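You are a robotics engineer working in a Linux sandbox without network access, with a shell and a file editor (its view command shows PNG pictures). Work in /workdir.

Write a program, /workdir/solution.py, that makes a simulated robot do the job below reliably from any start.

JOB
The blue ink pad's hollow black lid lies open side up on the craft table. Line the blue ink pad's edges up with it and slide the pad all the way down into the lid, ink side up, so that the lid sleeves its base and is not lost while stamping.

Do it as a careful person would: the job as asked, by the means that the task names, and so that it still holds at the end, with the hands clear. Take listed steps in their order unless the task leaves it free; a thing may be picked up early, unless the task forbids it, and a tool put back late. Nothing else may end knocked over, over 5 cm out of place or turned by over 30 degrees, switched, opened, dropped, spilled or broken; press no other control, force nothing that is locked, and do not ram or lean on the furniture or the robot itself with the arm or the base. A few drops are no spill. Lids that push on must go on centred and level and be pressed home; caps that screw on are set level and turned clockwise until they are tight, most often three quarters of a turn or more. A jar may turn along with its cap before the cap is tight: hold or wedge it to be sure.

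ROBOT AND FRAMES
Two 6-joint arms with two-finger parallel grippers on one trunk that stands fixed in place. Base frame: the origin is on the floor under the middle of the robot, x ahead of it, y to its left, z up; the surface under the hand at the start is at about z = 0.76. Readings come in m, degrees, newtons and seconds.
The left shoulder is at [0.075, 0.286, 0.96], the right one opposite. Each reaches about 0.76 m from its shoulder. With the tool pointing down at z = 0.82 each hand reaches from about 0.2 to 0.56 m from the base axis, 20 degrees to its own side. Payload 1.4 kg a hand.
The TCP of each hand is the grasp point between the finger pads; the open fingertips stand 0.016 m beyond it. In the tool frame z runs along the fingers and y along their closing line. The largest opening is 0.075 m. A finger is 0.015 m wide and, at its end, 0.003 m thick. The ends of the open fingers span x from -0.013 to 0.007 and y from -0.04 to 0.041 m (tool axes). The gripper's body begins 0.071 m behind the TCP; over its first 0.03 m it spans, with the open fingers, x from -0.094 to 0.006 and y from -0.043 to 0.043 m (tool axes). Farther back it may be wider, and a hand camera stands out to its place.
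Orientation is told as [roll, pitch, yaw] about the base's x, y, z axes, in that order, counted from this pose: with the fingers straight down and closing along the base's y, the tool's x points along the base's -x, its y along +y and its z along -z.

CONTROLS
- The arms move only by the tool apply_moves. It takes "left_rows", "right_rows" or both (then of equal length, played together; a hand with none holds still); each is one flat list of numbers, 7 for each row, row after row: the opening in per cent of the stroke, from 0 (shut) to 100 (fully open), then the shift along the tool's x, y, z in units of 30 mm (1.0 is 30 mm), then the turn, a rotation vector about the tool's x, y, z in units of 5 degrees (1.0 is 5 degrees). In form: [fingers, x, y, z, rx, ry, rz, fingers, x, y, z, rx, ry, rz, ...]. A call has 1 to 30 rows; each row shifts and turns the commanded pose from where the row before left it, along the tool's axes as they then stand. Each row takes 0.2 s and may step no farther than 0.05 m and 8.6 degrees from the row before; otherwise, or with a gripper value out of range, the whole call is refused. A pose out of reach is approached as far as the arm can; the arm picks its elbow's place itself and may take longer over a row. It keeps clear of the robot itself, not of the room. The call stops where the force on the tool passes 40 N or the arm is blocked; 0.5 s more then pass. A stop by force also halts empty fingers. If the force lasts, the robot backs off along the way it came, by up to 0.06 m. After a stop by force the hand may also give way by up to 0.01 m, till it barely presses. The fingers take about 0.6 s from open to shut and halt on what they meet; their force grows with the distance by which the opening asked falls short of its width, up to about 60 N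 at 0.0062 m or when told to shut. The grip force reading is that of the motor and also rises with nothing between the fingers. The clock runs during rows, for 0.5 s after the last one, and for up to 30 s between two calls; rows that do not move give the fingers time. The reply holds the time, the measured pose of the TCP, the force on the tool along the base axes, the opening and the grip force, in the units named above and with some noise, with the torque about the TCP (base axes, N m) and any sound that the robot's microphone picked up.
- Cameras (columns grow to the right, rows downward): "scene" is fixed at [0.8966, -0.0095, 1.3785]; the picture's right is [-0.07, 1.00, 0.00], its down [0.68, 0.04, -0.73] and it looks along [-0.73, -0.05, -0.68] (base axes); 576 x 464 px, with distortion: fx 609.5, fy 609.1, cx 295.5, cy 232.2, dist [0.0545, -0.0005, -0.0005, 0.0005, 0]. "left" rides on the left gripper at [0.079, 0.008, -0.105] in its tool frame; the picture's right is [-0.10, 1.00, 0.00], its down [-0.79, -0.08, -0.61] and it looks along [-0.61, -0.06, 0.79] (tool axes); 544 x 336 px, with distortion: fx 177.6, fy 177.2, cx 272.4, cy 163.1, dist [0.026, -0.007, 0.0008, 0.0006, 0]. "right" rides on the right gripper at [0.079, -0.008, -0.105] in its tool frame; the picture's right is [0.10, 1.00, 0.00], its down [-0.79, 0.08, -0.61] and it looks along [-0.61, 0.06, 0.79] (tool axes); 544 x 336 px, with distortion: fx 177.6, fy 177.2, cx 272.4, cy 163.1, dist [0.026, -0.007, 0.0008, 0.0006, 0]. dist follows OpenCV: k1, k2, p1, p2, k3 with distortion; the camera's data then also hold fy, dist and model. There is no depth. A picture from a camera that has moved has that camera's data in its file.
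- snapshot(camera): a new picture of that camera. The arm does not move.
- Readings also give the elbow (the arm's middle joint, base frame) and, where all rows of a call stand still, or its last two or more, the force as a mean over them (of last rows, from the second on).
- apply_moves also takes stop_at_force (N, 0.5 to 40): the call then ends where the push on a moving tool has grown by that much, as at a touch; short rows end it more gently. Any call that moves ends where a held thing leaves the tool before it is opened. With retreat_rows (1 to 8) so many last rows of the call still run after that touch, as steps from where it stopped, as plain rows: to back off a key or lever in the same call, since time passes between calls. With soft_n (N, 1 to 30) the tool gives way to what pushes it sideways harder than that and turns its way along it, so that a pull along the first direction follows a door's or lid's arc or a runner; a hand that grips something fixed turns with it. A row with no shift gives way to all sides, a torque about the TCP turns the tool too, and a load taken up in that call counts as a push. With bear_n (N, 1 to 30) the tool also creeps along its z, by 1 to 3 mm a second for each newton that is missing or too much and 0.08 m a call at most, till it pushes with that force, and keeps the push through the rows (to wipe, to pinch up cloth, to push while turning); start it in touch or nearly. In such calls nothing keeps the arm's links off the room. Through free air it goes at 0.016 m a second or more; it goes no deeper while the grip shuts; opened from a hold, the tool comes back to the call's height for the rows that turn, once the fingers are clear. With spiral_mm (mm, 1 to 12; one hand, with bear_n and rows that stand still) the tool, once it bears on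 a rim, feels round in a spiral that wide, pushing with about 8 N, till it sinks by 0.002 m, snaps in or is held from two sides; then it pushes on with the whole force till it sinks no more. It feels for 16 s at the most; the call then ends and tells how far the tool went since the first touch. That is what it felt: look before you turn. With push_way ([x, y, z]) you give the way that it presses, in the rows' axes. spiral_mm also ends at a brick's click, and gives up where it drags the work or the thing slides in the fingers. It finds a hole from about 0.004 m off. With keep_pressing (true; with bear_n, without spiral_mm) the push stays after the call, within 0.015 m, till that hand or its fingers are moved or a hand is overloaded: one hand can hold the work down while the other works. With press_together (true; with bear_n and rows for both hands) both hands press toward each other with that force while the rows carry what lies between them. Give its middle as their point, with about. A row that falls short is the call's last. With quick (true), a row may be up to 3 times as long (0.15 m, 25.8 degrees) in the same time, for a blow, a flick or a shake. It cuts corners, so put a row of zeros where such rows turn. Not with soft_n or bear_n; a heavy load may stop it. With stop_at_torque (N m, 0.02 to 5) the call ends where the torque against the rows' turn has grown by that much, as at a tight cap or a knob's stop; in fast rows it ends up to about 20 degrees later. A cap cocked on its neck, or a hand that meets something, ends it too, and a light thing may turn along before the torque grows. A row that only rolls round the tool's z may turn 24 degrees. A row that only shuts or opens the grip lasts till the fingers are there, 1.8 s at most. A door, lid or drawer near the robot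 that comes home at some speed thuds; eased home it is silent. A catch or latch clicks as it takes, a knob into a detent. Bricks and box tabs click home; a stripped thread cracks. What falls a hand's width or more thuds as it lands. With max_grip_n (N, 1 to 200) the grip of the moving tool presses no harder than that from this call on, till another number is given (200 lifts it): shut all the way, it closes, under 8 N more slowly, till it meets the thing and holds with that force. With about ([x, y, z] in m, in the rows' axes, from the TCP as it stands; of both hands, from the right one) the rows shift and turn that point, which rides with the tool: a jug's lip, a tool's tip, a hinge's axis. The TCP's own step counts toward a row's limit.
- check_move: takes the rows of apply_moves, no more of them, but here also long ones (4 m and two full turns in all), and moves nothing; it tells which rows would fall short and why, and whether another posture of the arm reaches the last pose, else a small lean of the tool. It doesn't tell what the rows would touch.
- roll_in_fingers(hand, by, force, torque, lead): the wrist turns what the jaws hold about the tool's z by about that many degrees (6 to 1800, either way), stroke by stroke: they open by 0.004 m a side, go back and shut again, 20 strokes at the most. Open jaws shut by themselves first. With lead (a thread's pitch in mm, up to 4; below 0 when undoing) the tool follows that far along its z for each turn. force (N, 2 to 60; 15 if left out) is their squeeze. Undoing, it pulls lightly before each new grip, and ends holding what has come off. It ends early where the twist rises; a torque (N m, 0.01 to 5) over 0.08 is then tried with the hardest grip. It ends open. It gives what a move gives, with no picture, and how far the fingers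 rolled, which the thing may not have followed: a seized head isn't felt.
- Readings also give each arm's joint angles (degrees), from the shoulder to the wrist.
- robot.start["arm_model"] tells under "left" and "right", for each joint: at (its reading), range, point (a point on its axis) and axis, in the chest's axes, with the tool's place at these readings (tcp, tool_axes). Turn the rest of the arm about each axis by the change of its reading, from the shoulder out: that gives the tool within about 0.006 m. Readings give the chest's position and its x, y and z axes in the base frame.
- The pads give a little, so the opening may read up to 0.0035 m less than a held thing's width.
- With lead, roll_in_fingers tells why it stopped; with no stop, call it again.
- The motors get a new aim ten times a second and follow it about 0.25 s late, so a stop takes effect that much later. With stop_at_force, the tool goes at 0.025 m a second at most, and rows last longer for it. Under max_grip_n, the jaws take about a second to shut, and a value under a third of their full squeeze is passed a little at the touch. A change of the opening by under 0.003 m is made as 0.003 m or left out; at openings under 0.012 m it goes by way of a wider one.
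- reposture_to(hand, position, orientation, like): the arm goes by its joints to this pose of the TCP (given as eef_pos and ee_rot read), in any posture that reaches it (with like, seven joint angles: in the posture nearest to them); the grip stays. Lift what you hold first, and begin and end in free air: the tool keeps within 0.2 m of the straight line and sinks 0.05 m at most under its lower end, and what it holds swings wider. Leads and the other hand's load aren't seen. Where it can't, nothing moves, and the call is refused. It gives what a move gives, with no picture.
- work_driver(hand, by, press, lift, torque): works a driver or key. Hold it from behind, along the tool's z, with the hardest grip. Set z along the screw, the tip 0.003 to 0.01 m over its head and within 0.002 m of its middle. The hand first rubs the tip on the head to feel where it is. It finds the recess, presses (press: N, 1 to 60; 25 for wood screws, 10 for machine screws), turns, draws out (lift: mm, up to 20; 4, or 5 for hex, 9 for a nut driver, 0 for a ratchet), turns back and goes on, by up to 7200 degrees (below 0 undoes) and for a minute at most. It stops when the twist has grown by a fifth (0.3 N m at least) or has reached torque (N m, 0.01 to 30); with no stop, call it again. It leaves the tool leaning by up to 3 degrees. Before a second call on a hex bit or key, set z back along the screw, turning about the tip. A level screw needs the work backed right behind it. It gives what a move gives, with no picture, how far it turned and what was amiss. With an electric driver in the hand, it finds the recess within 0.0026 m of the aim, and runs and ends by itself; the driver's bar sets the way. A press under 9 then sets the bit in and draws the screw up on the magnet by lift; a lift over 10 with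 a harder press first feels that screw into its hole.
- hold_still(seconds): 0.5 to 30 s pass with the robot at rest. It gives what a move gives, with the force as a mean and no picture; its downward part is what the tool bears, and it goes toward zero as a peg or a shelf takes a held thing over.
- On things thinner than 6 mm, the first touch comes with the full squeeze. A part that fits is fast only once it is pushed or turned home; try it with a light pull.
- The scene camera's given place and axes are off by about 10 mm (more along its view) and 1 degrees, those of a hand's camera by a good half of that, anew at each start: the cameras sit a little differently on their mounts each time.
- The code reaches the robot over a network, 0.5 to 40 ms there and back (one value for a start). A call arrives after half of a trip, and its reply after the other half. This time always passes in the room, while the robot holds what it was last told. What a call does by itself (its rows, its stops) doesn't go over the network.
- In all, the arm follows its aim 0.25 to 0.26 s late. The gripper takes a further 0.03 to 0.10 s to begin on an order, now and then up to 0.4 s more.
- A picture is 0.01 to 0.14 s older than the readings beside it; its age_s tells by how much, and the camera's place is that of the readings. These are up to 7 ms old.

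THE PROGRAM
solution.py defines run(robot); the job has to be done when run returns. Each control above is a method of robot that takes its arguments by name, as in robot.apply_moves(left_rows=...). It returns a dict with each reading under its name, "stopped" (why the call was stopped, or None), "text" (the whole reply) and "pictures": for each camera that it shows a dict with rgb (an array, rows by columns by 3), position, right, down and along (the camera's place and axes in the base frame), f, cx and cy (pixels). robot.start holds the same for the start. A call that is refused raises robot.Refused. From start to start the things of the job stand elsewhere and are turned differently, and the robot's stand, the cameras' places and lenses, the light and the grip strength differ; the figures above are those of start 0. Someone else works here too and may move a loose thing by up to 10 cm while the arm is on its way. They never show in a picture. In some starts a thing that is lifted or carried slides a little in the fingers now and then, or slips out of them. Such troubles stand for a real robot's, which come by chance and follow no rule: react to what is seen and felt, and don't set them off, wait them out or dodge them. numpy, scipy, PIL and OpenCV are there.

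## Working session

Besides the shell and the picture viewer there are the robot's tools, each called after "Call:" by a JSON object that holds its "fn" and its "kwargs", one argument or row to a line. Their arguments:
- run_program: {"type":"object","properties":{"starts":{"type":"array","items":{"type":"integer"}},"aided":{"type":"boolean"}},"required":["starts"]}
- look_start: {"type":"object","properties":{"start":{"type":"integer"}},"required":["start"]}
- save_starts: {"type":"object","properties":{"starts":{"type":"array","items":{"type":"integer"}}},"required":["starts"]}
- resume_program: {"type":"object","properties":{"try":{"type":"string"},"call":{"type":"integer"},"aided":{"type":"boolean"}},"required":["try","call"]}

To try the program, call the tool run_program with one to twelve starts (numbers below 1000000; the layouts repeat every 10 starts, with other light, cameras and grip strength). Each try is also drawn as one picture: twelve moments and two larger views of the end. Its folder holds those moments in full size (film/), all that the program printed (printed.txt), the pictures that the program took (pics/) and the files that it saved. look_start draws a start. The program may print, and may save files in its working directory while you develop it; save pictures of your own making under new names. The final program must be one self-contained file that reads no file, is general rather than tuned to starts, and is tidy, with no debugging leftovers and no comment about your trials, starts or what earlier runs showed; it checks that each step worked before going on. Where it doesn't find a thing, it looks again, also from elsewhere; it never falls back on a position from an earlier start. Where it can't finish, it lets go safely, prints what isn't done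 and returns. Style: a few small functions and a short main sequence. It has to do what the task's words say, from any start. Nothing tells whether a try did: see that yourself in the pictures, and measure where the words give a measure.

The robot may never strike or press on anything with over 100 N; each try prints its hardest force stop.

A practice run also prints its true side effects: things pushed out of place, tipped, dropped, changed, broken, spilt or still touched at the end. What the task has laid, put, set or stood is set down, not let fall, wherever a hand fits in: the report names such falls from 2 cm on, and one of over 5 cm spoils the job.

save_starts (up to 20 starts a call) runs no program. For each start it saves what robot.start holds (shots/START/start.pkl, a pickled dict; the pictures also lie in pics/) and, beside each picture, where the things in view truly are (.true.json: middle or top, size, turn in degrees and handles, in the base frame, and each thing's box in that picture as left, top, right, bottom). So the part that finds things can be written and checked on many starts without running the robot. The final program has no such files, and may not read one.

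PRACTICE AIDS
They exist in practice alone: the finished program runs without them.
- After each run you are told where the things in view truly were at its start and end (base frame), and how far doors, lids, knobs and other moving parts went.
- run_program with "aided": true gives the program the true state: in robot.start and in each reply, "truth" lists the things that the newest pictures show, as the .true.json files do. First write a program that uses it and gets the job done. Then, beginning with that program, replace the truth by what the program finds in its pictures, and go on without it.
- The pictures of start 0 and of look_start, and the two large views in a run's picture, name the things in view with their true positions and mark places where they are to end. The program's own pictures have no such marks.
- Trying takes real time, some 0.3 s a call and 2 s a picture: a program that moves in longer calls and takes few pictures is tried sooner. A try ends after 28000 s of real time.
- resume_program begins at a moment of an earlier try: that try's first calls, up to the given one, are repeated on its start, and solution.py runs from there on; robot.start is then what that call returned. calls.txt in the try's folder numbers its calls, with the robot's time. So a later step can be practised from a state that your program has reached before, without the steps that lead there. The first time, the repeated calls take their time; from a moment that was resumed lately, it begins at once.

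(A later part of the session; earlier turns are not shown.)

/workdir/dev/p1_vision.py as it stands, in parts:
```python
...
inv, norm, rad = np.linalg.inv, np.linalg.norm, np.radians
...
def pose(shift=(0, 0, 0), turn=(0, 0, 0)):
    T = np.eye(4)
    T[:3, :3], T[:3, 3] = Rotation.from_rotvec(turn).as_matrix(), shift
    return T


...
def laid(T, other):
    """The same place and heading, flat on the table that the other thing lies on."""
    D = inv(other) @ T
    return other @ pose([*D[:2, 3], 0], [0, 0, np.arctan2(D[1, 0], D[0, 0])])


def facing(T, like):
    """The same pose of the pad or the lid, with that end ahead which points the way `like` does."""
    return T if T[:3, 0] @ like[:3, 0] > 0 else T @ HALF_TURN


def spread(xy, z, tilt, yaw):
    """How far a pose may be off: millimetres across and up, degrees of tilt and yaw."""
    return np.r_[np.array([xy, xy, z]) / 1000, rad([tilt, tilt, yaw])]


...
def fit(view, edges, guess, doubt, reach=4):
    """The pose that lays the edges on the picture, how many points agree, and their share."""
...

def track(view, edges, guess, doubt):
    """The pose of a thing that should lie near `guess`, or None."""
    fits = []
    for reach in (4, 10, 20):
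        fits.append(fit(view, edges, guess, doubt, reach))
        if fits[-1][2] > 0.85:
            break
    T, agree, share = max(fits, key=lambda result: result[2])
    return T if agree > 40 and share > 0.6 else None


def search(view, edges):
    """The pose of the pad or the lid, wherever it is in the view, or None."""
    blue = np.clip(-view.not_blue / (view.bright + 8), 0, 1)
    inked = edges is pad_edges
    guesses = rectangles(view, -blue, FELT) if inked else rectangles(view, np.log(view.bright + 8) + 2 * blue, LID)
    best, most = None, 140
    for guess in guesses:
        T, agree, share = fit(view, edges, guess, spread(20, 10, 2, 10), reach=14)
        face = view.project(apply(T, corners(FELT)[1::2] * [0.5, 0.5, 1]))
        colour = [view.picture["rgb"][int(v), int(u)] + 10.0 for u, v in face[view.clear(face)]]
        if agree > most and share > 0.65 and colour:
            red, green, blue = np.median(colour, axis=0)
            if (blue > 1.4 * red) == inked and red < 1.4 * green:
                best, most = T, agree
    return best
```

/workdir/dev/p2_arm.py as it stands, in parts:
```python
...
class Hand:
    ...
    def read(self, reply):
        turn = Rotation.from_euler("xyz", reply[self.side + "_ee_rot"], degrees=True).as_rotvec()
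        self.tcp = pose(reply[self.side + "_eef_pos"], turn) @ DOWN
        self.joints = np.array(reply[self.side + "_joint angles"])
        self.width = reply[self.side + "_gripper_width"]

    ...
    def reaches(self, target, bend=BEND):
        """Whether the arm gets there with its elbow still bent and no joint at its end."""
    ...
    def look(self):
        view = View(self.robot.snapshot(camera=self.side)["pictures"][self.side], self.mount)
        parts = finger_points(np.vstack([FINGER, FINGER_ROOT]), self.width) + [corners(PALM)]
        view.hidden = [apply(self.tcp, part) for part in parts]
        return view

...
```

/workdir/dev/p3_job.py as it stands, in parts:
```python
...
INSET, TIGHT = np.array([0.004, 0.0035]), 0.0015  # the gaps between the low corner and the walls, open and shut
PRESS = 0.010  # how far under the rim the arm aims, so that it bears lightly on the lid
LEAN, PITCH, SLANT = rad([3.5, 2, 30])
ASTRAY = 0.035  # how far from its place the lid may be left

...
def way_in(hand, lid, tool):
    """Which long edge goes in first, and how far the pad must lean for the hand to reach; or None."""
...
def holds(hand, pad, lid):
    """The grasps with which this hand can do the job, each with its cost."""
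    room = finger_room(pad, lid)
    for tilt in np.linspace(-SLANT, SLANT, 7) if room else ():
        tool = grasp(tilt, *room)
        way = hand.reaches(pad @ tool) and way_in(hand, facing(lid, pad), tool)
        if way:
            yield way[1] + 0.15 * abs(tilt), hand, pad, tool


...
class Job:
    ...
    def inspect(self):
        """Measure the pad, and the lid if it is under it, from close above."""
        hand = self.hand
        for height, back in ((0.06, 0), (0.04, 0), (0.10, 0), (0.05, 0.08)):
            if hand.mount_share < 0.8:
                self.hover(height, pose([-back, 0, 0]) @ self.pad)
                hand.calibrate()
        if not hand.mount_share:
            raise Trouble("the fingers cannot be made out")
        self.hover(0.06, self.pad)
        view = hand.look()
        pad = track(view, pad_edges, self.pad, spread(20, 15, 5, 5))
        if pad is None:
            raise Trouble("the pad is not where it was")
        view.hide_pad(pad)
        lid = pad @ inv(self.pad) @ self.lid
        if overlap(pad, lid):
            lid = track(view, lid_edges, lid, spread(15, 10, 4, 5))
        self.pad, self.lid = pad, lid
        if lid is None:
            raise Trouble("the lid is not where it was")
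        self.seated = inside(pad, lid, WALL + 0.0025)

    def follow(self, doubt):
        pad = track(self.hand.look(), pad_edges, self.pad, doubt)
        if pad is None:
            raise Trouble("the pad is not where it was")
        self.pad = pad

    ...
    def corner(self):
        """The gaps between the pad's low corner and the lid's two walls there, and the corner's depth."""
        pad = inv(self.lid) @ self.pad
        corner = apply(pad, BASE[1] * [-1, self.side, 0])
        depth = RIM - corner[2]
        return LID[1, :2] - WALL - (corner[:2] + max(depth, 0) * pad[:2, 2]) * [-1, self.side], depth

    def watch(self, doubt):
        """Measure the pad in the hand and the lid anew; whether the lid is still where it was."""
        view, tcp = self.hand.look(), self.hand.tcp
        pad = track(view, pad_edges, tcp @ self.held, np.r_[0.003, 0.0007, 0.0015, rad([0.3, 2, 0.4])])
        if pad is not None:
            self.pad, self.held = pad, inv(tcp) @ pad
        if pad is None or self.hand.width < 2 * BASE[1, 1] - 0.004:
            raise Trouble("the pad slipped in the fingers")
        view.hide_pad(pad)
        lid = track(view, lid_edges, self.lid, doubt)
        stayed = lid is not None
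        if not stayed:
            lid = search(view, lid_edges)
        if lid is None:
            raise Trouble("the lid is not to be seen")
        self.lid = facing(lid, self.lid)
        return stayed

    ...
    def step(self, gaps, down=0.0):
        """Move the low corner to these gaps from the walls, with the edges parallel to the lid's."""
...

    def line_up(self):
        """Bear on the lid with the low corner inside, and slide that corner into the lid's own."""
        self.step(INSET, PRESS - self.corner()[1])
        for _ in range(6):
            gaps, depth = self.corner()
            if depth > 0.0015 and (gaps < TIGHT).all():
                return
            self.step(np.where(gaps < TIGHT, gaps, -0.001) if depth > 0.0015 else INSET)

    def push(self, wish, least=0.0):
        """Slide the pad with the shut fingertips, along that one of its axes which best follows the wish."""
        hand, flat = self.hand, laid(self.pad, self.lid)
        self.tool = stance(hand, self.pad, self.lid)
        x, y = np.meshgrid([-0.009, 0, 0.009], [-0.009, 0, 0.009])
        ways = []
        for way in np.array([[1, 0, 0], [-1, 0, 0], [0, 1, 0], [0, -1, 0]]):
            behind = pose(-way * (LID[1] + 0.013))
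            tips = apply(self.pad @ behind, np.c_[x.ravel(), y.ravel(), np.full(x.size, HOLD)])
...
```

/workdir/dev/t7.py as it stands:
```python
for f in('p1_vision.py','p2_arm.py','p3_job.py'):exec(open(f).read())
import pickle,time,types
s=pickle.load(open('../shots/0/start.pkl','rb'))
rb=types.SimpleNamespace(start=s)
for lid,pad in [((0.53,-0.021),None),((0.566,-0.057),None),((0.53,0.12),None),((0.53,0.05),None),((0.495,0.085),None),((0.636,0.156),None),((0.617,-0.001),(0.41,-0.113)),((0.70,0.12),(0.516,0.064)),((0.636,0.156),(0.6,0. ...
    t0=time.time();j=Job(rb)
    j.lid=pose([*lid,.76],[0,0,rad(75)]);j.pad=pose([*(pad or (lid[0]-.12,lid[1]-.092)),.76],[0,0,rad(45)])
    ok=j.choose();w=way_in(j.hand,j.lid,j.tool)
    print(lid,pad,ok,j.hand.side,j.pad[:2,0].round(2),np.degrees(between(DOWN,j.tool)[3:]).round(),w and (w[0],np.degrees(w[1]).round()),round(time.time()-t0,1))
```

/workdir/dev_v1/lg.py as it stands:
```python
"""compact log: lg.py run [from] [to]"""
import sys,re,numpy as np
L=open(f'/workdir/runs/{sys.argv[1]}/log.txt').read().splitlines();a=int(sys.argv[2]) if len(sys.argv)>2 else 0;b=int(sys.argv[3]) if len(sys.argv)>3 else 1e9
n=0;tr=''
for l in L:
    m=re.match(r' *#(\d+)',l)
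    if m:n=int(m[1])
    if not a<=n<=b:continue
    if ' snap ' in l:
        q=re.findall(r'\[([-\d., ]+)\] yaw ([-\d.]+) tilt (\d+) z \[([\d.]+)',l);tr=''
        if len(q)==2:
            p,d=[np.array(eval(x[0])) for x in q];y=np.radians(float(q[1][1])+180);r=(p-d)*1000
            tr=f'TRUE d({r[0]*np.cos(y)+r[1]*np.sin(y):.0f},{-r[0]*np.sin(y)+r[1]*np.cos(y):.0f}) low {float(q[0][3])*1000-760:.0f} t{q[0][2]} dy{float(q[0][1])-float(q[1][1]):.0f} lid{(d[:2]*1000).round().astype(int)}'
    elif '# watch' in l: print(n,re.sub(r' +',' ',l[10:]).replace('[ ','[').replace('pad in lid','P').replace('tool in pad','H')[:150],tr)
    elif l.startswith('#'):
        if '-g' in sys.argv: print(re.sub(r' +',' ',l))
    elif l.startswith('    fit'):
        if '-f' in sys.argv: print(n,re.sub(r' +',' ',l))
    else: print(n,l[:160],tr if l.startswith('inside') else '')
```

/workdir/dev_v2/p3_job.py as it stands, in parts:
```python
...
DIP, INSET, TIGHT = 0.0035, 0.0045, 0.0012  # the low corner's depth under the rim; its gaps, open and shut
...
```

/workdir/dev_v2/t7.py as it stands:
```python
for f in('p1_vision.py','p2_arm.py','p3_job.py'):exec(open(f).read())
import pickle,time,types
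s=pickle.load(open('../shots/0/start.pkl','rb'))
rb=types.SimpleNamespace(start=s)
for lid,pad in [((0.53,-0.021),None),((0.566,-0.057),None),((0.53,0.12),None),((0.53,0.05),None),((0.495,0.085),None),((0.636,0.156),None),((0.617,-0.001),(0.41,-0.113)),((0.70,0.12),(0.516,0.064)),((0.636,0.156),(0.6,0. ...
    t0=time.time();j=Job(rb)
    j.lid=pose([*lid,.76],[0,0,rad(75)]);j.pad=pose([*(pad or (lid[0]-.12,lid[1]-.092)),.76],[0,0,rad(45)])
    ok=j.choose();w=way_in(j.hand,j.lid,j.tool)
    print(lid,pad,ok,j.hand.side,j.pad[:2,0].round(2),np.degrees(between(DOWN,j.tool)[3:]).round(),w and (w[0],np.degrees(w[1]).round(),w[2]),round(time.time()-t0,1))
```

```bash
cd /workdir; python3 dev/lg.py 013_start29 0 45 -g -f | grep -v '!!' | sed -e 's/ F \[.*\] w/ w/' | cut -c1-190; python3 dev/lg.py 013_start26 60 92 -g -f | sed -e 's/ F \[.*\] w/ w/' | cut -c1-170 | head -50
```

```text
#1 t 2.1 go left [0.28 0.4 0.98] x1 err [ 3.9 -0.3 0.7] [-0.3 0.3 -0.1] w 0.0751 elbow 103.3
#2 t 5.0 go right [ 0.28 -0.4 0.98] x1 err [3.3 0.3 1.2] [ 0.3 0.4 -0. ] w 0.0751 elbow 103.2
3  fit pad_edges r14 n 213 share 1.00 moved [2.6 1.4 0.1] [-0.3 -0.1 0.4]
3  fit lid_edges r14 n 256 share 1.00 moved [0.6 1.3 2.4] [-0.6 -0.5 0.4]
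3 choose True left [531.8  51.8 760.1] [   0.2   -0.3 -134.6] [652.9 145.9 762.4] [   0.9   -0.2 -104.6] [  0.    0.  -20.5] [0. 0. 0.] 
#8 t 17.6 go left [0.5318 0.0519 0.8406] x5 err [-0.3 -1.9 2.9] [0.3 0. 0.2] w 0.0751 elbow 26.0
9  fit finger_edges r20 n 111 share 0.65 moved [-3.4 -4.6 -2.7] [ 0.7 -0. -0. ]
9  fit finger_edges r14 n 111 share 0.65 moved [-3.4 -4.6 -2.7] [ 0.7 -0. -0. ]
9  fit finger_edges r7 n 111 share 0.65 moved [-3.4 -4.6 -2.7] [ 0.7 -0. -0. ]
#11 t 19.6 go left [0.5318 0.0519 0.8206] x2 err [ 0.4 -0.3 -3. ] [-0.1 0. -0.2] w 0.0751 elbow 30.9
12  fit finger_edges r20 n 123 share 0.72 moved [-3. -4.8 -3.1] [0.7 0.1 0. ]
12  fit finger_edges r14 n 123 share 0.72 moved [-3. -4.8 -3.1] [0.7 0.1 0. ]
12  fit finger_edges r7 n 123 share 0.72 moved [-3. -4.8 -3.1] [0.7 0.1 0. ]
#19 t 24.9 go left [0.5318 0.0519 0.8806] x7 err [-0.8 -4.1 11.4] [-1.5 0.4 -0.1] w 0.0751 elbow 28.2
20  fit finger_edges r20 n 84 share 0.49 moved [-3.2 -4.7 -3. ] [ 0.5 -0.1 -0.1]
20  fit finger_edges r14 n 84 share 0.49 moved [-3.2 -4.7 -3. ] [ 0.5 -0.1 -0.1]
20  fit finger_edges r7 n 84 share 0.49 moved [-3.2 -4.7 -3. ] [ 0.5 -0.1 -0.1]
#22 t 27.2 go left [0.4518 0.0519 0.8306] x2 err [-0.2 -2.3 0.1] [-0.3 -0.1 0. ] w 0.0751 elbow 74.4
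23  fit finger_edges r20 n 45 share 0.26 moved [-3.1 -4.5 -3.5] [ 0.3 -0.1 -0.2]
23  fit finger_edges r14 n 45 share 0.26 moved [-3.1 -4.5 -3.5] [ 0.3 -0.1 -0.2]
23  fit finger_edges r7 n 21 share 0.12 moved [-3.3 -3.5 1.9] [-0. -0. 0.1]
#25 t 29.5 go left [0.5318 0.0519 0.8406] x2 err [-0.3 -0.3 7.2] [0.1 0. 0. ] w 0.0751 elbow 26.2
26  fit pad_edges r4 n 0 share 0.00 moved [0. 0. 0.] [0. 0. 0.]
26  fit pad_edges r10 n 0 share 0.00 moved [ 0. -0. 0.] [0. 0. 0.]
26  fit pad_edges r20 n 0 share 0.00 moved [ 0. -0. 0.] [0. 0. 0.]
26 Starting over: the pad is not where it was. 
26 grip 100 0.0751 0.0 
28  fit pad_edges r14 n 197 share 1.00 moved [ 1.4 0.7 -1.3] [-1.3 1. -2.7]
28  fit lid_edges r14 n 28 share 0.15 moved [-5.9 -5.1 3.9] [-2.7 -0.8 8. ]
28  fit lid_edges r14 n 117 share 0.62 moved [-24.1 14.6 -7.5] [-4. -0.5 3.5]
28  fit lid_edges r14 n 36 share 0.34 moved [ 1.9 12.3 1.7] [0.7 0.7 4.5]
28  fit lid_edges r14 n 122 share 0.48 moved [ -7.3 -22.7 1.5] [-6.7 2.8 -8.1]
#31 t 36.0 go left [0.5295 0.0531 0.86 ] x3 err [-0.3 -3.8 7.4] [-0.6 0.1 0.4] w 0.0751 elbow 28.1
#32 t 40.5 go left [0.28 0.4 0.98] x1 err [ 7.2 3.3 -28.4] [-1.5 3.8 0.2] w 0.0751 elbow 94.8
33  fit lid_edges r14 n 256 share 1.00 moved [0.5 1.4 2.3] [-0.6 -0.5 0.4]
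33 choose True left [459.5 131.5 758.7] [-1.6  0.4 42.3] [652.8 145.9 762.3] [-0.2 -0.8 75.4] [  0.    0.  -20.5] [0. 0. 0.] 
#35 t 47.2 go left [0.4594 0.132 0.8392] x2 err [-1.3 -2.8 -1.8] [ 0.7 -0.6 0. ] w 0.0751 elbow 73.9
36  fit finger_edges r20 n 133 share 0.77 moved [-3.1 -3.4 -3.2] [ 0.6 -0.2 0. ]
36  fit finger_edges r14 n 133 share 0.77 moved [-3.1 -3.4 -3.2] [ 0.6 -0.2 0. ]
36  fit finger_edges r7 n 133 share 0.77 moved [-3.1 -3.4 -3.2] [ 0.6 -0.2 0. ]
#37 t 48.2 go left [0.4594 0.132 0.8192] x1 err [ 0.1 -0.3 -0.9] [ 0.4 -0.1 -0.1] w 0.0751 elbow 76.5
38  fit finger_edges r20 n 161 share 0.94 moved [-3. -3.4 -3.1] [0.8 0.1 0.1]
38  fit finger_edges r14 n 161 share 0.94 moved [-3. -3.4 -3.1] [0.8 0.1 0.1]
38  fit finger_edges r7 n 161 share 0.94 moved [-3. -3.4 -3.1] [0.8 0.1 0.1]
#40 t 49.7 go left [0.4594 0.132 0.8392] x2 err [ 0.3 -0.8 0.6] [-0.6 0.5 0. ] w 0.0751 elbow 72.3
41  fit pad_edges r4 n 214 share 1.00 moved [-2.5 3.9 3. ] [-0.4 -1.3 0.1]
41 inside False [-62.6 183.5  -1.2] [ -0.6   1.9 -33.1] t 49.7 TRUE d(-64,169) low 0 t0 dy-31 lid[636 156]
41 choose True left [455.  132.7 761.6] [-1.5 -0.9 42.4] [648.2 147.5 769.3] [-0.5 -2.1 75.5] [  0.    0.  -20.5] [0. 0. 0.] 
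#42 t 50.9 go left [0.4545 0.1331 0.8421] x1 err [-0. -0.6 0.1] [ 0.1 0.2 -0.3] w 0.0751 elbow 77.1
43  fit pad_edges r4 n 214 share 1.00 moved [ 0.7 -1.6 0.6] [-0.3 -0.4 -0.1]
43 inside False [-62.6 183.5  -1.2] [ -0.6   1.9 -33.1] t 50.9 TRUE d(-64,169) low 0 t0 dy-31 lid[636 156]
#45 t 53.4 go left [0.4547 0.133 0.8177] x2 err [-0.3 -0. 0.4] [ 0.9 -0.6 -0.1] w 0.0751 elbow 82.3
60  fit pad_edges r4 n 172 share 0.84 moved [0.1 0.2 0.3] [-0. -0. 0.1]
60  fit pad_edges r10 n 172 share 0.84 moved [0.1 0.2 0.3] [-0. -0. 0.1]
60  fit pad_edges r20 n 172 share 0.84 moved [0.1 0.2 0.3] [-0. -0. 0.1]
60  fit lid_edges r4 n 104 share 1.00 moved [0.6 0.2 0.1] [ 0. -0. -0.1]
60 True gaps [0.2 3.2] depth 0.7 lean 3.5 P [-1. -2.3 11.4] [-1.4 -1. -0.2] H [0.3 -0.1 -20.8] [-0. -0.9 -0. ] TRUE d(-0,-2) low 8 t2 dy0 lid[485  80]
#60 draw [4. 3.5] 0.0 dq [-0.1 -0.1 0. 0.1 0. 0.1 -0.2] elbow 73.1 F [1.2, 0.5, 2.3] astray [0. 0. 0.]
60 grip 100 0.075 0.0 
#63 t 57.5 go left [0.475 0.0763 0.84 ] x2 err [-0.8 1.5 -0.3] [-0.6 -0.4 0.3] w 0.075 elbow 67.2
64  fit pad_edges r14 n 214 share 1.00 moved [-3.7 -0.5 3.5] [-1.7 -1.2 -2. ]
64 choose False left [476.5  78.3 763.5] [-0.7 -2.2 73. ] [483.8  74.6 760.5] [-0.6 -3.  73.3] [  0.2   8.1 -20.8] [ 23.3 -24.3  87.9] 
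#65 t 63.6 go left [0.4679 0.0802 0.844 ] x1 err [-3.4 1.5 -1. ] [-0.5 -0.4 -0.2] w 0.075 elbow 100.5
66  fit pad_edges r4 n 214 share 1.00 moved [ 1.7 -2.7 3.1] [-1.3 -0.9 1.3]
66  fit lid_edges r4 n 29 share 0.27 moved [ 0.8 0. -0.2] [ 0.1 -0. 0.2]
66  fit lid_edges r10 n 29 share 0.27 moved [ 0.8 0. -0.2] [ 0.1 -0. 0.2]
66  fit lid_edges r20 n 29 share 0.27 moved [ 0.8 0. -0.2] [ 0.1 -0. 0.2]
66 Starting over: the lid is not where it was. 
66 grip 100 0.075 0.0 
68  fit pad_edges r14 n 214 share 1.00 moved [1.9 9.8 6.6] [-3.2 -1.9 -8.1]
68  fit lid_edges r14 n 80 share 0.70 moved [-0. 9.9 2.6] [-0.4 -0.4 -2. ]
68  fit lid_edges r14 n 62 share 0.41 moved [ 17.4 -14.5 -2.2] [1.3 0.1 4. ]
68  fit lid_edges r14 n 156 share 0.61 moved [-68.9 25.5 -9.5] [ 15.1 2.5 -35. ]
68  fit lid_edges r14 n 52 share 0.60 moved [ 9.6 6.6 -2.6] [-0.2 0.2 5.5]
#69 t 68.2 go left [0.4706 0.0808 0.86 ] x1 err [ 4.6 -0.2 2.5] [-0. 0.2 0.1] w 0.075 elbow 100.1
#70 t 71.5 go left [0.28 0.4 0.98] x1 err [-2.5 -2. -3.4] [ 0.9 -1. 0.5] w 0.075 elbow 101.7
71  fit lid_edges r14 n 85 share 0.33 moved [ 0.3 -1.3 0.2] [-0.2 0. 4.5]
71  fit lid_edges r14 n 83 share 0.33 moved [ 7.7 7.8 -2.4] [-4.5 -0.9 -3.6]
71  fit lid_edges r14 n 123 share 0.48 moved [-0.2 5.2 5.3] [0.6 0.5 0.6]
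71  fit lid_edges r14 n 78 share 0.31 moved [-7.7 8.8 -3.1] [ 0.2 -4.7 -9.9]
#72 t 77.2 go left [0.4 0.05 0.93] x1 err [ 0.2 3.4 -2.2] [ 0.2 -0.1 0.1] w 0.075 elbow 54.3
#74 t 80.3 go left [0.28 0.4 0.98] x1 err [-2.3 -3.6 2.6] [ 0. 0.6 -0.2] w 0.075 elbow 102.3
74  fit lid_edges r14 n 123 share 0.48 moved [4.6 1.7 3.8] [-0.6 -0.1 -3. ]
74  fit lid_edges r14 n 125 share 0.49 moved [ 2.2 -1.8 9.7] [-1.7 1.1 -2.6]
74  fit lid_edges r14 n 124 share 0.48 moved [-22.8 -5. 14.5] [-2.1 0.2 4.6]
74  fit lid_edges r14 n 105 share 0.41 moved [ 1.3 -3.3 5.6] [-1.2 -1.4 -2.5]
#75 t 86.1 go right [ 0.4 -0.05 0.93] x1 err [ 1.6 2.1 -6.2] [-0.9 -0.3 -0.5] w 0.075 elbow 53.1
#77 t 89.2 go right [ 0.28 -0.4 0.98] x1 err [1.3 1. 4.7] [-0.3 1.1 0.5] w 0.075 elbow 102.8
77  fit lid_edges r14 n 124 share 0.59 moved [ 1.8 4.2 -0.3] [2.1 0.1 4.9]
77  fit lid_edges r14 n 130 share 0.51 moved [ 4.4 2. 11.2] [1.4 0.5 4.9]
77  fit lid_edges r14 n 128 share 0.50 moved [-10.8 -1.1 6. ] [0.9 0.2 4.8]
77  fit lid_edges r14 n 42 share 0.20 moved [ 3.5 -0.4 4.9] [-0.1 1.2 -8.6]
#78 t 93.8 go left [0.33 0.16 0.93] x1 err [ 3.9 2.6 -0.4] [-0.2 0.4 0. ] w 0.075 elbow 97.7
#80 t 96.3 go left [0.28 0.4 0.98] x1 err [-1.6 -1.8 1.8] [-0.3 -0.1 -0.2] w 0.075 elbow 102.6
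80  fit lid_edges r14 n 122 share 0.48 moved [ 0.4 3.2 -1. ] [-1.4 -0.5 4.4]
80  fit lid_edges r14 n 124 share 0.48 moved [ 5.1 0.7 11. ] [-1.8 0.9 5. ]
80  fit lid_edges r14 n 123 share 0.48 moved [-13.5 -0.1 9.8] [-2.2 0.1 -2.8]
80  fit lid_edges r14 n 99 share 0.39 moved [-4.1 1.9 -1.2] [ 0.5 -1.4 4.4]
#81 t 100.9 go right [ 0.33 -0.16 0.93] x1 err [ 2.4 -1.5 -4. ] [-0.1 -0.2 -0.5] w 0.075 elbow 97.2
#83 t 103.2 go right [ 0.28 -0.4 0.98] x1 err [-0.1 3.2 1.3] [ 0.7 -0.2 0.4] w 0.075 elbow 103.3
83  fit lid_edges r14 n 84 share 0.33 moved [ 8.3 -1.7 2.6] [ 0.3 0.2 -3.4]
83  fit lid_edges r14 n 120 share 0.47 moved [0.3 2.2 1.6] [ 1.9 -1.4 4.8]
```

```bash
cd /workdir; python3 - <<'E'
p='/workdir/dev/p3_job.py';s=open(p).read()
s=s.replace('''PRESS = 0.010  # how far under the rim the arm aims, so that it bears lightly on the lid
LEAN, PITCH, SLANT = rad([3.5, 2, 30])
''','''DIP = 0.0055  # the low corner's depth under the rim
LEAN, PITCH, SLANT = rad([6.5, 3.5, 30])
''')
s=s.replace('''        way = hand.reaches(pad @ tool) and way_in(hand, facing(lid, pad), tool)
''','''        way = hand.reaches(pose([0, 0, 0.04]) @ pad @ tool) and way_in(hand, facing(lid, pad), tool)
''')
s=s.replace('''            lid = track(view, lid_edges, lid, spread(15, 10, 4, 5))
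''','''            lid = track(view, lid_edges, spread(15, 10, 4, 5), lid, laid(pad, lid))
''')
s=s.replace("track(view, pad_edges, self.pad, spread(20, 15, 5, 5))","track(view, pad_edges, spread(20, 15, 5, 5), self.pad)")
s=s.replace("track(self.hand.look(), pad_edges, self.pad, doubt)","track(self.hand.look(), pad_edges, doubt, self.pad)")
s=s.replace("track(view, pad_edges, tcp @ self.held, np.r_[0.003, 0.0007, 0.0015, rad([0.3, 2, 0.4])])","track(view, pad_edges, np.r_[0.003, 0.0007, 0.0015, rad([0.3, 2, 0.4])], tcp @ self.held)")
s=s.replace("track(view, lid_edges, self.lid, doubt)","track(view, lid_edges, doubt, self.lid)")
a=s.index('    def line_up(self');b=s.index('    def push(self')
s=s[:a]+'''    def line_up(self):
        """Dip the low corner into the lid, and slide it on till the pad's edges lie against the walls."""
        for _ in range(8):
            gaps, depth = self.corner()
            if depth < 0.002:
                self.step(np.where(gaps < TIGHT, INSET, np.minimum(gaps, INSET)), DIP - depth)
            elif (gaps < TIGHT).all():
                return
            else:
                self.step(np.where(gaps < TIGHT, gaps, -0.0005))

'''+s[b:]
open(p,'w').write(s)
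p='/workdir/dev/p1_vision.py';s=open(p).read()
a=s.index('def track');b=s.index('def search')
s=s[:a]+'''def track(view, edges, doubt, *guesses):
    """The pose of a thing that should lie near one of the guesses, or None."""
    best, most = None, 0.6
    for reach in (4, 10, 20):
        for guess in guesses:
            T, agree, share = fit(view, edges, guess, doubt, reach)
            if agree > 40 and share > most:
                best, most = T, share
        if most > 0.85:
            break
    return best


'''+s[b:]
open(p,'w').write(s)
E
dev/build.sh; cd dev; python3 t7.py
```

```text
(0.53, -0.021) None True right [0.71 0.71] [  0. -10.   0.] (np.float64(1.0), np.float64(6.0)) 0.1
(0.566, -0.057) None True right [0.71 0.71] [  0. -20.   0.] (np.float64(1.0), np.float64(6.0)) 0.1
(0.53, 0.12) None True left [0.71 0.71] [0. 0. 0.] (np.float64(1.0), np.float64(6.0)) 0.2
(0.53, 0.05) None True left [0.71 0.71] [0. 0. 0.] (np.float64(1.0), np.float64(6.0)) 0.2
(0.495, 0.085) None True left [0.71 0.71] [0. 0. 0.] (np.float64(1.0), np.float64(6.0)) 0.1
(0.636, 0.156) None True left [-0.71 -0.71] [0. 0. 0.] (np.float64(-1.0), np.float64(19.0)) 0.3
(0.617, -0.001) (0.41, -0.113) True right [0.71 0.71] [  0. -30.   0.] (np.float64(1.0), np.float64(15.0)) 0.3
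(0.7, 0.12) (0.516, 0.064) True left [0.71 0.71] [  0. -10.   0.] (np.float64(1.0), np.float64(33.0)) 0.5
(0.636, 0.156) (0.6, 0.0) False right [0.71 0.71] [  0. -30.   0.] None 0.1
(0.62, 0.05) (0.41, -0.042) True left [0.71 0.71] [0. 0. 0.] (np.float64(1.0), np.float64(21.0)) 0.6
```

Call:
{"fn": "run_program", "kwargs": {
  "starts": [20,21,22,23,26,29],
  "aided": true
}}

```text
start 20: the program ran to its end; ended at 140 s after 129 calls; force stops 0; side effects: none; picture: runs/014_start20/film.png
truly, at the start (base frame, m): ink pad middle [0.41, -0.113, 0.767], turned -135.0 degrees; ink pad lid middle [0.53, -0.021, 0.765], turned -105.0 degrees; fine paint brush middle [0.492, -0.388, 0.763], turned -41.0 degrees; thin paint brush middle [0.5, -0.408, 0.764], turned -38.0 degrees; medium paint brush middle [0.52, -0.401, 0.765], turned -45.0 degrees; thick paint brush middle [0.494, -0.427, 0.766], turned -30.0 degrees; narrow brush towel middle [0.523, -0.412, 0.76], its own corners [[0.468, -0.304, 0.76], [0.413, -0.362, 0.76], [0.578, -0.52, 0.762], [0.633, -0.463, 0.761]], 100% lying open; practice card middle [0.601, -0.262, 0.76], turned -131.0 degrees; bottom-edge tape strip middle [0.36, -0.53, 0.764], turned -121.0 degrees
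truly, at the end (base frame, m): ink pad middle [0.523, -0.021, 0.768], turned -107.0 degrees; ink pad lid middle [0.524, -0.021, 0.765], turned -106.0 degrees; bottom-edge tape strip middle [0.36, -0.53, 0.764], turned -121.0 degrees; white wax crayon middle [0.418, -0.552, 0.768], turned 48.0 degrees; left-edge tape strip middle [0.449, -0.521, 0.764], turned 149.0 degrees; fine paint brush middle [0.492, -0.388, 0.763], turned -41.0 degrees; watercolour card middle [0.419, -0.566, 0.764], turned -121.0 degrees; large craft mat middle [0.41, -0.57, 0.761], turned -133.0 degrees; thick paint brush middle [0.494, -0.427, 0.766], turned -30.0 degrees; thin paint brush middle [0.5, -0.408, 0.764], turned -38.0 degrees; small craft mat middle [0.421, -0.568, 0.762], turned -121.0 degrees; medium paint brush middle [0.52, -0.401, 0.765], turned -45.0 degrees; right-edge tape strip middle [0.392, -0.614, 0.764], turned 149.0 degrees; crimson paint pan middle [0.24, -0.641, 0.766], turned -146.0 degrees; narrow brush towel middle [0.523, -0.412, 0.76], its own corners [[0.468, -0.304, 0.76], [0.413, -0.362, 0.76], [0.578, -0.52, 0.762], [0.633, -0.463, 0.761]], 100% lying open; mixing flap middle [0.174, -0.629, 0.771], turned to 180.0 degrees (shut 0.0, open 180.0)
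truly, parts that move: mixing flap turns from 0 (shut) to 180 (open) degrees: 180 at the start, 180 to 180 on the way, 180 at the end
Starting over: the pad is not where it was.
Starting over: the lid is not to be seen.
The pad is seated in its lid.

start 21: the program ran to its end; ended at 64 s after 62 calls; force stops 0; side effects: none; picture: runs/014_start21/film.png
truly, at the start (base frame, m): ink pad middle [0.445, -0.148, 0.767], turned -135.0 degrees; ink pad lid middle [0.566, -0.057, 0.765], turned -105.0 degrees; fine paint brush middle [0.527, -0.423, 0.763], turned -41.0 degrees; thin paint brush middle [0.535, -0.443, 0.764], turned -38.0 degrees; practice card middle [0.636, -0.297, 0.76], turned -131.0 degrees; medium paint brush middle [0.555, -0.436, 0.765], turned -45.0 degrees; thick paint brush middle [0.529, -0.463, 0.766], turned -30.0 degrees; narrow brush towel middle [0.558, -0.448, 0.76], its own corners [[0.503, -0.34, 0.76], [0.448, -0.397, 0.76], [0.613, -0.556, 0.762], [0.668, -0.498, 0.761]], 100% lying open; bottom-edge tape strip middle [0.396, -0.565, 0.764], turned -121.0 degrees; left-edge tape strip middle [0.484, -0.556, 0.764], turned 149.0 degrees; flat greeting card middle [0.721, -0.184, 0.76], turned -138.0 degrees; white wax crayon middle [0.453, -0.588, 0.768], turned 48.0 degrees; watercolour card middle [0.455, -0.602, 0.764], turned -121.0 degrees; small craft mat middle [0.456, -0.603, 0.762], turned -121.0 degrees; large craft mat middle [0.446, -0.605, 0.761], turned -133.0 degrees
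truly, at the end (base frame, m): ink pad middle [0.564, -0.057, 0.768], turned -105.0 degrees; ink pad lid middle [0.565, -0.057, 0.765], turned -105.0 degrees; bottom-edge tape strip middle [0.396, -0.565, 0.764], turned -121.0 degrees; fine paint brush middle [0.527, -0.423, 0.763], turned -41.0 degrees; white wax crayon middle [0.453, -0.588, 0.768], turned 48.0 degrees; thin paint brush middle [0.535, -0.443, 0.764], turned -38.0 degrees; left-edge tape strip middle [0.484, -0.556, 0.764], turned 149.0 degrees; thick paint brush middle [0.529, -0.463, 0.766], turned -30.0 degrees; large craft mat middle [0.446, -0.605, 0.761], turned -133.0 degrees; watercolour card middle [0.455, -0.602, 0.764], turned -121.0 degrees; mixing flap middle [0.21, -0.664, 0.771], turned to 180.0 degrees (shut 0.0, open 180.0); small craft mat middle [0.456, -0.603, 0.762], turned -121.0 degrees; medium paint brush middle [0.555, -0.436, 0.765], turned -45.0 degrees; crimson paint pan middle [0.276, -0.676, 0.766], turned -146.0 degrees; narrow brush towel middle [0.558, -0.448, 0.76], its own corners [[0.503, -0.34, 0.76], [0.448, -0.397, 0.76], [0.613, -0.556, 0.762], [0.668, -0.498, 0.761]], 100% lying open; dark violet paint pan middle [0.258, -0.688, 0.766], turned -146.0 degrees
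truly, parts that move: mixing flap turns from 0 (shut) to 180 (open) degrees: 180 at the start, 180 to 180 on the way, 180 at the end
Starting over: the pad is not where it was.
The pad is seated in its lid.

start 22: the program ran to its end; ended at 51 s after 50 calls; force stops 0; side effects: none; picture: runs/014_start22/film.png
truly, at the start (base frame, m): ink pad middle [0.41, 0.028, 0.767], turned -135.0 degrees; ink pad lid middle [0.53, 0.12, 0.765], turned -105.0 degrees; fine paint brush middle [0.492, -0.246, 0.763], turned -41.0 degrees; thin paint brush middle [0.5, -0.267, 0.764], turned -38.0 degrees; medium paint brush middle [0.52, -0.259, 0.765], turned -45.0 degrees; thick paint brush middle [0.494, -0.286, 0.766], turned -30.0 degrees; narrow brush towel middle [0.523, -0.271, 0.76], its own corners [[0.468, -0.163, 0.76], [0.413, -0.22, 0.76], [0.578, -0.379, 0.762], [0.633, -0.322, 0.761]], 100% lying open; bottom-edge tape strip middle [0.36, -0.388, 0.764], turned -121.0 degrees; practice card middle [0.601, -0.12, 0.76], turned -131.0 degrees; left-edge tape strip middle [0.449, -0.379, 0.764], turned 149.0 degrees; white wax crayon middle [0.418, -0.411, 0.768], turned 48.0 degrees; watercolour card middle [0.419, -0.425, 0.764], turned -121.0 degrees; large craft mat middle [0.41, -0.428, 0.761], turned -133.0 degrees; small craft mat middle [0.421, -0.427, 0.762], turned -121.0 degrees
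truly, at the end (base frame, m): ink pad middle [0.527, 0.118, 0.768], turned -105.0 degrees; ink pad lid middle [0.528, 0.119, 0.765], turned -105.0 degrees; bottom-edge tape strip middle [0.36, -0.388, 0.764], turned -121.0 degrees; crimson paint pan middle [0.24, -0.499, 0.766], turned -146.0 degrees; dark violet paint pan middle [0.223, -0.511, 0.766], turned -146.0 degrees; mixing flap middle [0.174, -0.487, 0.771], turned to 180.0 degrees (shut 0.0, open 180.0); teal paint pan middle [0.259, -0.529, 0.766], turned -146.0 degrees; white wax crayon middle [0.418, -0.411, 0.768], turned 48.0 degrees; right-edge tape strip middle [0.392, -0.472, 0.764], turned 149.0 degrees; large craft mat middle [0.41, -0.428, 0.761], turned -133.0 degrees; orange pan of yellow paint middle [0.207, -0.522, 0.766], turned -146.0 degrees; watercolour card middle [0.419, -0.425, 0.764], turned -121.0 degrees; ochre paint pan middle [0.242, -0.54, 0.766], turned -146.0 degrees; small craft mat middle [0.421, -0.427, 0.762], turned -121.0 degrees; blue paint pan middle [0.228, -0.55, 0.766], turned -146.0 degrees; watercolour tin middle [0.211, -0.541, 0.766], turned -146.0 degrees
truly, parts that move: mixing flap turns from 0 (shut) to 180 (open) degrees: 180 at the start, 180 to 180 on the way, 180 at the end
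The pad is seated in its lid.

start 23: the program ran to its end; ended at 118 s after 98 calls; force stops 0; side effects: none; picture: runs/014_start23/film.png
truly, at the start (base frame, m): ink pad middle [0.41, -0.042, 0.767], turned -135.0 degrees; ink pad lid middle [0.53, 0.05, 0.765], turned -105.0 degrees; fine paint brush middle [0.492, -0.317, 0.763], turned -41.0 degrees; thin paint brush middle [0.5, -0.337, 0.764], turned -38.0 degrees; medium paint brush middle [0.52, -0.33, 0.765], turned -45.0 degrees; thick paint brush middle [0.494, -0.357, 0.766], turned -30.0 degrees; practice card middle [0.601, -0.191, 0.76], turned -131.0 degrees; narrow brush towel middle [0.523, -0.342, 0.76], its own corners [[0.468, -0.234, 0.76], [0.413, -0.291, 0.76], [0.578, -0.45, 0.762], [0.633, -0.392, 0.761]], 100% lying open; bottom-edge tape strip middle [0.36, -0.459, 0.764], turned -121.0 degrees; left-edge tape strip middle [0.449, -0.45, 0.764], turned 149.0 degrees; white wax crayon middle [0.418, -0.482, 0.768], turned 48.0 degrees; watercolour card middle [0.419, -0.496, 0.764], turned -121.0 degrees; large craft mat middle [0.41, -0.499, 0.761], turned -133.0 degrees; small craft mat middle [0.421, -0.497, 0.762], turned -121.0 degrees; flat greeting card middle [0.686, -0.078, 0.76], turned -138.0 degrees
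truly, at the end (base frame, m): ink pad middle [0.514, 0.052, 0.768], turned -104.0 degrees; ink pad lid middle [0.514, 0.053, 0.765], turned -104.0 degrees; bottom-edge tape strip middle [0.36, -0.459, 0.764], turned -121.0 degrees; white wax crayon middle [0.418, -0.482, 0.768], turned 48.0 degrees; large craft mat middle [0.41, -0.499, 0.761], turned -133.0 degrees; watercolour card middle [0.419, -0.496, 0.764], turned -121.0 degrees; small craft mat middle [0.421, -0.497, 0.762], turned -121.0 degrees; crimson paint pan middle [0.24, -0.57, 0.766], turned -146.0 degrees; left-edge tape strip middle [0.449, -0.45, 0.764], turned 149.0 degrees; right-edge tape strip middle [0.392, -0.543, 0.764], turned 149.0 degrees; mixing flap middle [0.175, -0.558, 0.771], turned to 180.0 degrees (shut 0.0, open 180.0); dark violet paint pan middle [0.223, -0.582, 0.766], turned -146.0 degrees; teal paint pan middle [0.259, -0.6, 0.766], turned -146.0 degrees; orange pan of yellow paint middle [0.207, -0.592, 0.766], turned -146.0 degrees; ochre paint pan middle [0.242, -0.611, 0.766], turned -146.0 degrees; thick paint brush middle [0.494, -0.357, 0.766], turned -30.0 degrees
truly, parts that move: mixing flap turns from 0 (shut) to 180 (open) degrees: 180 at the start, 180 to 180 on the way, 180 at the end
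Starting over: the pad is not where it was.
The pad is seated in its lid.

start 26: the program ran to its end; ended at 55 s after 54 calls; force stops 0; side effects: none; picture: runs/014_start26/film.png
truly, at the start (base frame, m): ink pad middle [0.375, -0.007, 0.767], turned -135.0 degrees; ink pad lid middle [0.495, 0.085, 0.765], turned -105.0 degrees; fine paint brush middle [0.457, -0.282, 0.763], turned -41.0 degrees; practice card middle [0.566, -0.155, 0.76], turned -131.0 degrees; thin paint brush middle [0.465, -0.302, 0.764], turned -38.0 degrees; medium paint brush middle [0.485, -0.295, 0.765], turned -45.0 degrees; thick paint brush middle [0.458, -0.321, 0.766], turned -30.0 degrees; narrow brush towel middle [0.488, -0.306, 0.76], its own corners [[0.433, -0.198, 0.76], [0.378, -0.255, 0.76], [0.543, -0.414, 0.762], [0.598, -0.357, 0.761]], 100% lying open; flat greeting card middle [0.651, -0.042, 0.76], turned -138.0 degrees; bottom-edge tape strip middle [0.325, -0.424, 0.764], turned -121.0 degrees; left-edge tape strip middle [0.414, -0.414, 0.764], turned 149.0 degrees; white wax crayon middle [0.382, -0.446, 0.768], turned 48.0 degrees; watercolour card middle [0.384, -0.46, 0.764], turned -121.0 degrees; small craft mat middle [0.385, -0.462, 0.762], turned -121.0 degrees; large craft mat middle [0.375, -0.464, 0.761], turned -133.0 degrees; sketching pencil middle [0.644, -0.318, 0.763], turned -53.0 degrees
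truly, at the end (base frame, m): ink pad middle [0.492, 0.083, 0.768], turned -105.0 degrees; ink pad lid middle [0.493, 0.083, 0.765], turned -105.0 degrees; bottom-edge tape strip middle [0.325, -0.424, 0.764], turned -121.0 degrees; white wax crayon middle [0.382, -0.446, 0.768], turned 48.0 degrees; large craft mat middle [0.375, -0.464, 0.761], turned -133.0 degrees; watercolour card middle [0.384, -0.46, 0.764], turned -121.0 degrees; small craft mat middle [0.385, -0.462, 0.762], turned -121.0 degrees; right-edge tape strip middle [0.357, -0.508, 0.764], turned 149.0 degrees; left-edge tape strip middle [0.414, -0.414, 0.764], turned 149.0 degrees; crimson paint pan middle [0.205, -0.535, 0.766], turned -146.0 degrees; dark violet paint pan middle [0.188, -0.546, 0.766], turned -146.0 degrees; teal paint pan middle [0.224, -0.564, 0.766], turned -146.0 degrees; mixing flap middle [0.139, -0.522, 0.771], turned to 180.0 degrees (shut 0.0, open 180.0); ochre paint pan middle [0.207, -0.575, 0.766], turned -146.0 degrees; orange pan of yellow paint middle [0.172, -0.557, 0.766], turned -146.0 degrees; top-edge tape strip middle [0.443, -0.496, 0.764], turned -121.0 degrees
truly, parts that move: mixing flap turns from 0 (shut) to 180 (open) degrees: 180 at the start, 180 to 180 on the way, 180 at the end
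The pad is seated in its lid.

start 29: the program ran to its end; ended at 106 s after 110 calls; force stops 0; side effects: none; picture: runs/014_start29/film.png
truly, at the start (base frame, m): ink pad middle [0.516, 0.064, 0.767], turned -135.0 degrees; ink pad lid middle [0.636, 0.156, 0.765], turned -105.0 degrees; bottom-edge tape strip middle [0.466, -0.353, 0.764], turned -121.0 degrees; fine paint brush middle [0.598, -0.211, 0.763], turned -41.0 degrees; thin paint brush middle [0.606, -0.231, 0.764], turned -38.0 degrees
truly, at the end (base frame, m): ink pad middle [0.637, 0.145, 0.768], turned -105.0 degrees; ink pad lid middle [0.636, 0.145, 0.765], turned -105.0 degrees; mixing flap middle [0.281, -0.452, 0.771], turned to 180.0 degrees (shut 0.0, open 180.0); dark violet paint pan middle [0.329, -0.476, 0.766], turned -146.0 degrees; crimson paint pan middle [0.346, -0.464, 0.766], turned -146.0 degrees; orange pan of yellow paint middle [0.313, -0.486, 0.766], turned -146.0 degrees; pink paint pan middle [0.295, -0.499, 0.766], turned -146.0 degrees; dark indigo paint pan middle [0.281, -0.508, 0.766], turned -146.0 degrees; watercolour tin middle [0.317, -0.505, 0.766], turned -146.0 degrees; brown paint pan middle [0.268, -0.517, 0.766], turned -146.0 degrees; ochre paint pan middle [0.349, -0.505, 0.766], turned -146.0 degrees; teal paint pan middle [0.365, -0.494, 0.766], turned -146.0 degrees; blue paint pan middle [0.334, -0.515, 0.766], turned -146.0 degrees; olive pan of lemon paint middle [0.319, -0.525, 0.766], turned -146.0 degrees; red paint pan middle [0.305, -0.534, 0.766], turned -146.0 degrees; dark green paint pan middle [0.289, -0.545, 0.766], turned -146.0 degrees
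truly, parts that move: mixing flap turns from 0 (shut) to 180 (open) degrees: 180 at the start, 180 to 180 on the way, 180 at the end
The pad is seated in its lid.
```

```bash
cd /workdir; cat > dev/lu.sh <<'E'
#!/bin/bash
# line-up part of the logs
for d in runs/$1_start${2:-*}; do echo == ${d#runs/}; python3 dev/lg.py ${d#runs/} | sed -e 's/ H \[.*\] TRUE/ T/' -e 's/ lean [0-9.]* P \[[^]]*\]//' -e 's/True gaps/g/' | grep -v -e "^[0-9]* choose" -e "g \[[^]]* -[0-9][0-9]\.[0-9]* *\]" -e "grip 0" -e "inside False \[ *-*[0-9][0-9][0-9]*\.[0-9]* *-*[0-9][0-9]" | cut -c1-130; done
E
chmod +x dev/lu.sh; dev/lu.sh 014
```

```text
== 014_start20
11 Starting over: the pad is not where it was. 
11 grip 100 0.075 0.1 
51 g [5.3 3.5] depth -8.7 [-6.4 -3.7 -0.1] T d(3,-1) low 19 t7 dy0 lid[530 -21]
54 g [5.4 3.2] depth -2.0 [-6.5 -3.7 -0. ] T d(3,-1) low 12 t7 dy0 lid[530 -21]
56 g [5.1 2.3] depth 4.7 [-6.5 -3.7 -0. ] T d(3,-1) low 5 t7 dy0 lid[530 -21]
58 Starting over: the lid is not to be seen. 
66 grip 100 0.075 0.1 
108 g [4.9 3.3] depth -9.3 [-6. -3.8 0.1] T d(3,-1) low 20 t6 dy0 lid[525 -20]
112 g [5. 2.4] depth -3.5 [-5.9 -3.5 -0.1] T d(3,-1) low 14 t6 dy0 lid[525 -20]
114 g [3.9 6.9] depth -5.2 [-6.9 -3.4 -0.1] T d(2,-5) low 16 t7 dy0 lid[525 -20]
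116 g [3.8 4.2] depth 5.4 [-6.8 -2.6 -0.2] T d(3,-3) low 5 t7 dy0 lid[525 -20]
118 g [2.3 0.3] depth 4.0 [-6.3 -3.2 -0. ] T d(1,1) low 7 t7 dy0 lid[525 -20]
120 g [0.3 -0.4] depth 4.4 [-6.4 -3.3 -0.4] T d(-2,2) low 7 t7 dy0 lid[524 -21]
120 grip 100 0.075 0.0 
127 inside True [-0.2  0.   1.3] [-0.9 -0.1 -0.1] t 135.5 TRUE d(-0,1) low 1 t0 dy-1 lid[524 -21]
129 The pad is seated in its lid. 
== 014_start21
12 Starting over: the pad is not where it was. 
12 grip 100 0.0749 0.1 
49 g [4.7 3.1] depth -8.4 [-6.4 -3.4 -0.1] T d(3,-0) low 18 t7 dy0 lid[566 -57]
51 g [3.3 4. ] depth -6.0 [-6.2 -3.6 0. ] T d(2,-1) low 16 t7 dy0 lid[566 -57]
53 g [4.1 5.3] depth 4.1 [-6.2 -3.8 0.1] T d(3,-3) low 6 t7 dy0 lid[566 -57]
55 g [-0. 0.] depth 4.9 [-4.9 -2.8 -0. ] T d(-1,2) low 5 t6 dy0 lid[565 -57]
55 grip 100 0.0749 0.0 
61 inside True [-0.8  0.4  1.4] [-0.7 -0.1  0.1] t 60.1 TRUE d(-0,1) low 1 t0 dy0 lid[565 -57]
62 The pad is seated in its lid. 
== 014_start22
32 g [3.3 3.5] depth -7.3 [-6.6 -3.5 0.1] T d(1,-2) low 17 t7 dy0 lid[530 120]
34 g [4. 3.7] depth -3.2 [-6.2 -3.5 -0.3] T d(2,-1) low 13 t7 dy0 lid[530 120]
36 g [3.9 3. ] depth 3.3 [-6. -3.6 -0.5] T d(2,-1) low 6 t7 dy0 lid[530 120]
38 g [3.8 2. ] depth 3.4 [-5.7 -3.5 -0.1] T d(2,-0) low 6 t7 dy0 lid[530 120]
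40 g [2.2 -0. ] depth 3.6 [-4.8 -3.5 0.1] T d(1,1) low 6 t6 dy0 lid[528 120]
42 g [0.3 -0. ] depth 3.7 [-5. -3.5 -0.3] T d(-1,2) low 6 t6 dy0 lid[528 119]
42 grip 100 0.075 0.0 
48 inside True [-0.7  0.2  1.4] [-0.6 -0.3  0.4] t 47.1 TRUE d(-1,1) low 1 t0 dy0 lid[528 119]
50 The pad is seated in its lid. 
== 014_start23
8 Starting over: the pad is not where it was. 
8 grip 100 0.0751 0.1 
46 g [2.7 4.5] depth -7.1 [-6.4 -3.5 0.2] T d(2,-3) low 17 t7 dy0 lid[530  50]
48 g [3.4 5. ] depth -1.8 [-6.6 -3.7 0.2] T d(2,-3) low 12 t7 dy0 lid[530  50]
50 g [2.9 4.3] depth -0.1 [-6.4 -3.5 -0.1] T d(1,-3) low 10 t7 dy0 lid[530  50]
52 g [4.4 4.5] depth 6.0 [-6.8 -4.2 -0.5] T d(3,-4) low 4 t8 dy0 lid[530  50]
54 g [2.9 3.1] depth 5.2 [-6. -3.6 -0.3] T d(1,-2) low 5 t7 dy0 lid[530  50]
56 g [0.9 1.5] depth 3.9 [-5.1 -2.5 -0.4] T d(-1,-0) low 6 t6 dy0 lid[528  49]
56 grip 100 0.0751 0.0 
64 inside False [-0.4 -1.8  6.7] [-7.4 -0.2  0. ] t 73.8 TRUE d(-1,-0) low 1 t8 dy0 lid[525  49]
64 push [-1.  1. -7.] 0.0 
67 inside False [-0.8 -2.5  5.4] [-7.9 -0.7  0.2] t 79.3 TRUE d(-1,-0) low 1 t8 dy0 lid[525  49]
89 grip 100 0.0751 0.0 
89 pushed; astray [0. 0. 0.] 
97 inside True [-1.  -0.8  1.2] [-0.8 -0.1 -0. ] t 114.6 TRUE d(-1,-0) low 1 t0 dy0 lid[514  53]
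98 The pad is seated in its lid. 
== 014_start26
38 g [2.7 2.4] depth -8.0 [-6.7 -3.6 0.1] T d(1,0) low 18 t8 dy0 lid[495  85]
40 g [6.1 3.8] depth -4.0 [-6.3 -3.6 0.3] T d(4,-1) low 14 t7 dy1 lid[495  85]
42 g [5.7 3.2] depth 5.2 [-6. -3.7 -0. ] T d(4,-2) low 5 t7 dy0 lid[495  85]
44 g [3.9 2.8] depth 5.0 [-5.8 -3.7 0. ] T d(2,-1) low 5 t7 dy0 lid[495  85]
46 g [0.3 -0. ] depth 4.9 [-5.4 -3.8 -0.2] T d(-1,2) low 4 t7 dy0 lid[494  83]
46 grip 100 0.075 0.1 
52 inside True [-0.7  0.2  1.4] [-0.8 -0.2  0.3] t 51.2 TRUE d(-0,1) low 1 t0 dy0 lid[493  83]
54 The pad is seated in its lid. 
== 014_start29
49 g [3.4 5.4] depth -8.9 [-17.2 -3.5 -0.2] T d(1,-1) low 20 t17 dy1 lid[636 156]
52 g [3.3 3.1] depth -4.0 [-16.2 -3.6 -0.2] T d(1,1) low 15 t16 dy1 lid[636 156]
54 g [2.9 1.2] depth 6.6 [-16. -3.6 -0.3] T d(1,1) low 4 t15 dy1 lid[636 156]
56 g [3. 1.2] depth 6.9 [-16.1 -3.7 -0.4] T d(1,1) low 4 t15 dy1 lid[636 156]
58 g [2.5 1. ] depth 7.8 [-16.2 -4. -0.6] T d(1,1) low 3 t16 dy1 lid[636 156]
60 g [2.4 1. ] depth 7.8 [-16.2 -4. -0.5] T d(1,1) low 3 t16 dy1 lid[636 155]
62 g [2.4 0.9] depth 7.9 [-16.3 -4. -0.6] T d(1,1) low 3 t16 dy1 lid[636 154]
64 g [2.4 0.8] depth 7.9 [-16.3 -4. -0.7] T d(0,2) low 3 t16 dy1 lid[636 151]
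66 g [2.2 0.7] depth 7.8 [-16.5 -4. -0.8] T d(1,1) low 3 t16 dy1 lid[635 148]
68 g [2.1 0.8] depth 7.8 [-16.5 -4.3 -0.8] T d(0,2) low 3 t16 dy1 lid[635 145]
68 grip 100 0.0751 0.0 
74 inside False [-1.   3.4  5.4] [ 0.5 -0.2 -0.1] t 75.4 TRUE d(1,-1) low 1 t0 dy0 lid[634 145]
74 push [ 4. -0. -5.] 0.0 
76 inside True [ 0.6 -1.2  1.4] [-0.7 -0.1 -0.2] t 76.3 TRUE d(1,-1) low 1 t0 dy0 lid[634 145]
103 grip 100 0.0751 0.0 
103 pushed; astray [ 3.  2. -1.] 
108 inside True [ 0.6 -1.2  1.4] [-0.6 -0.1 -0.2] t 101.9 TRUE d(0,-1) low 1 t0 dy0 lid[636 145]
110 The pad is seated in its lid. 
```

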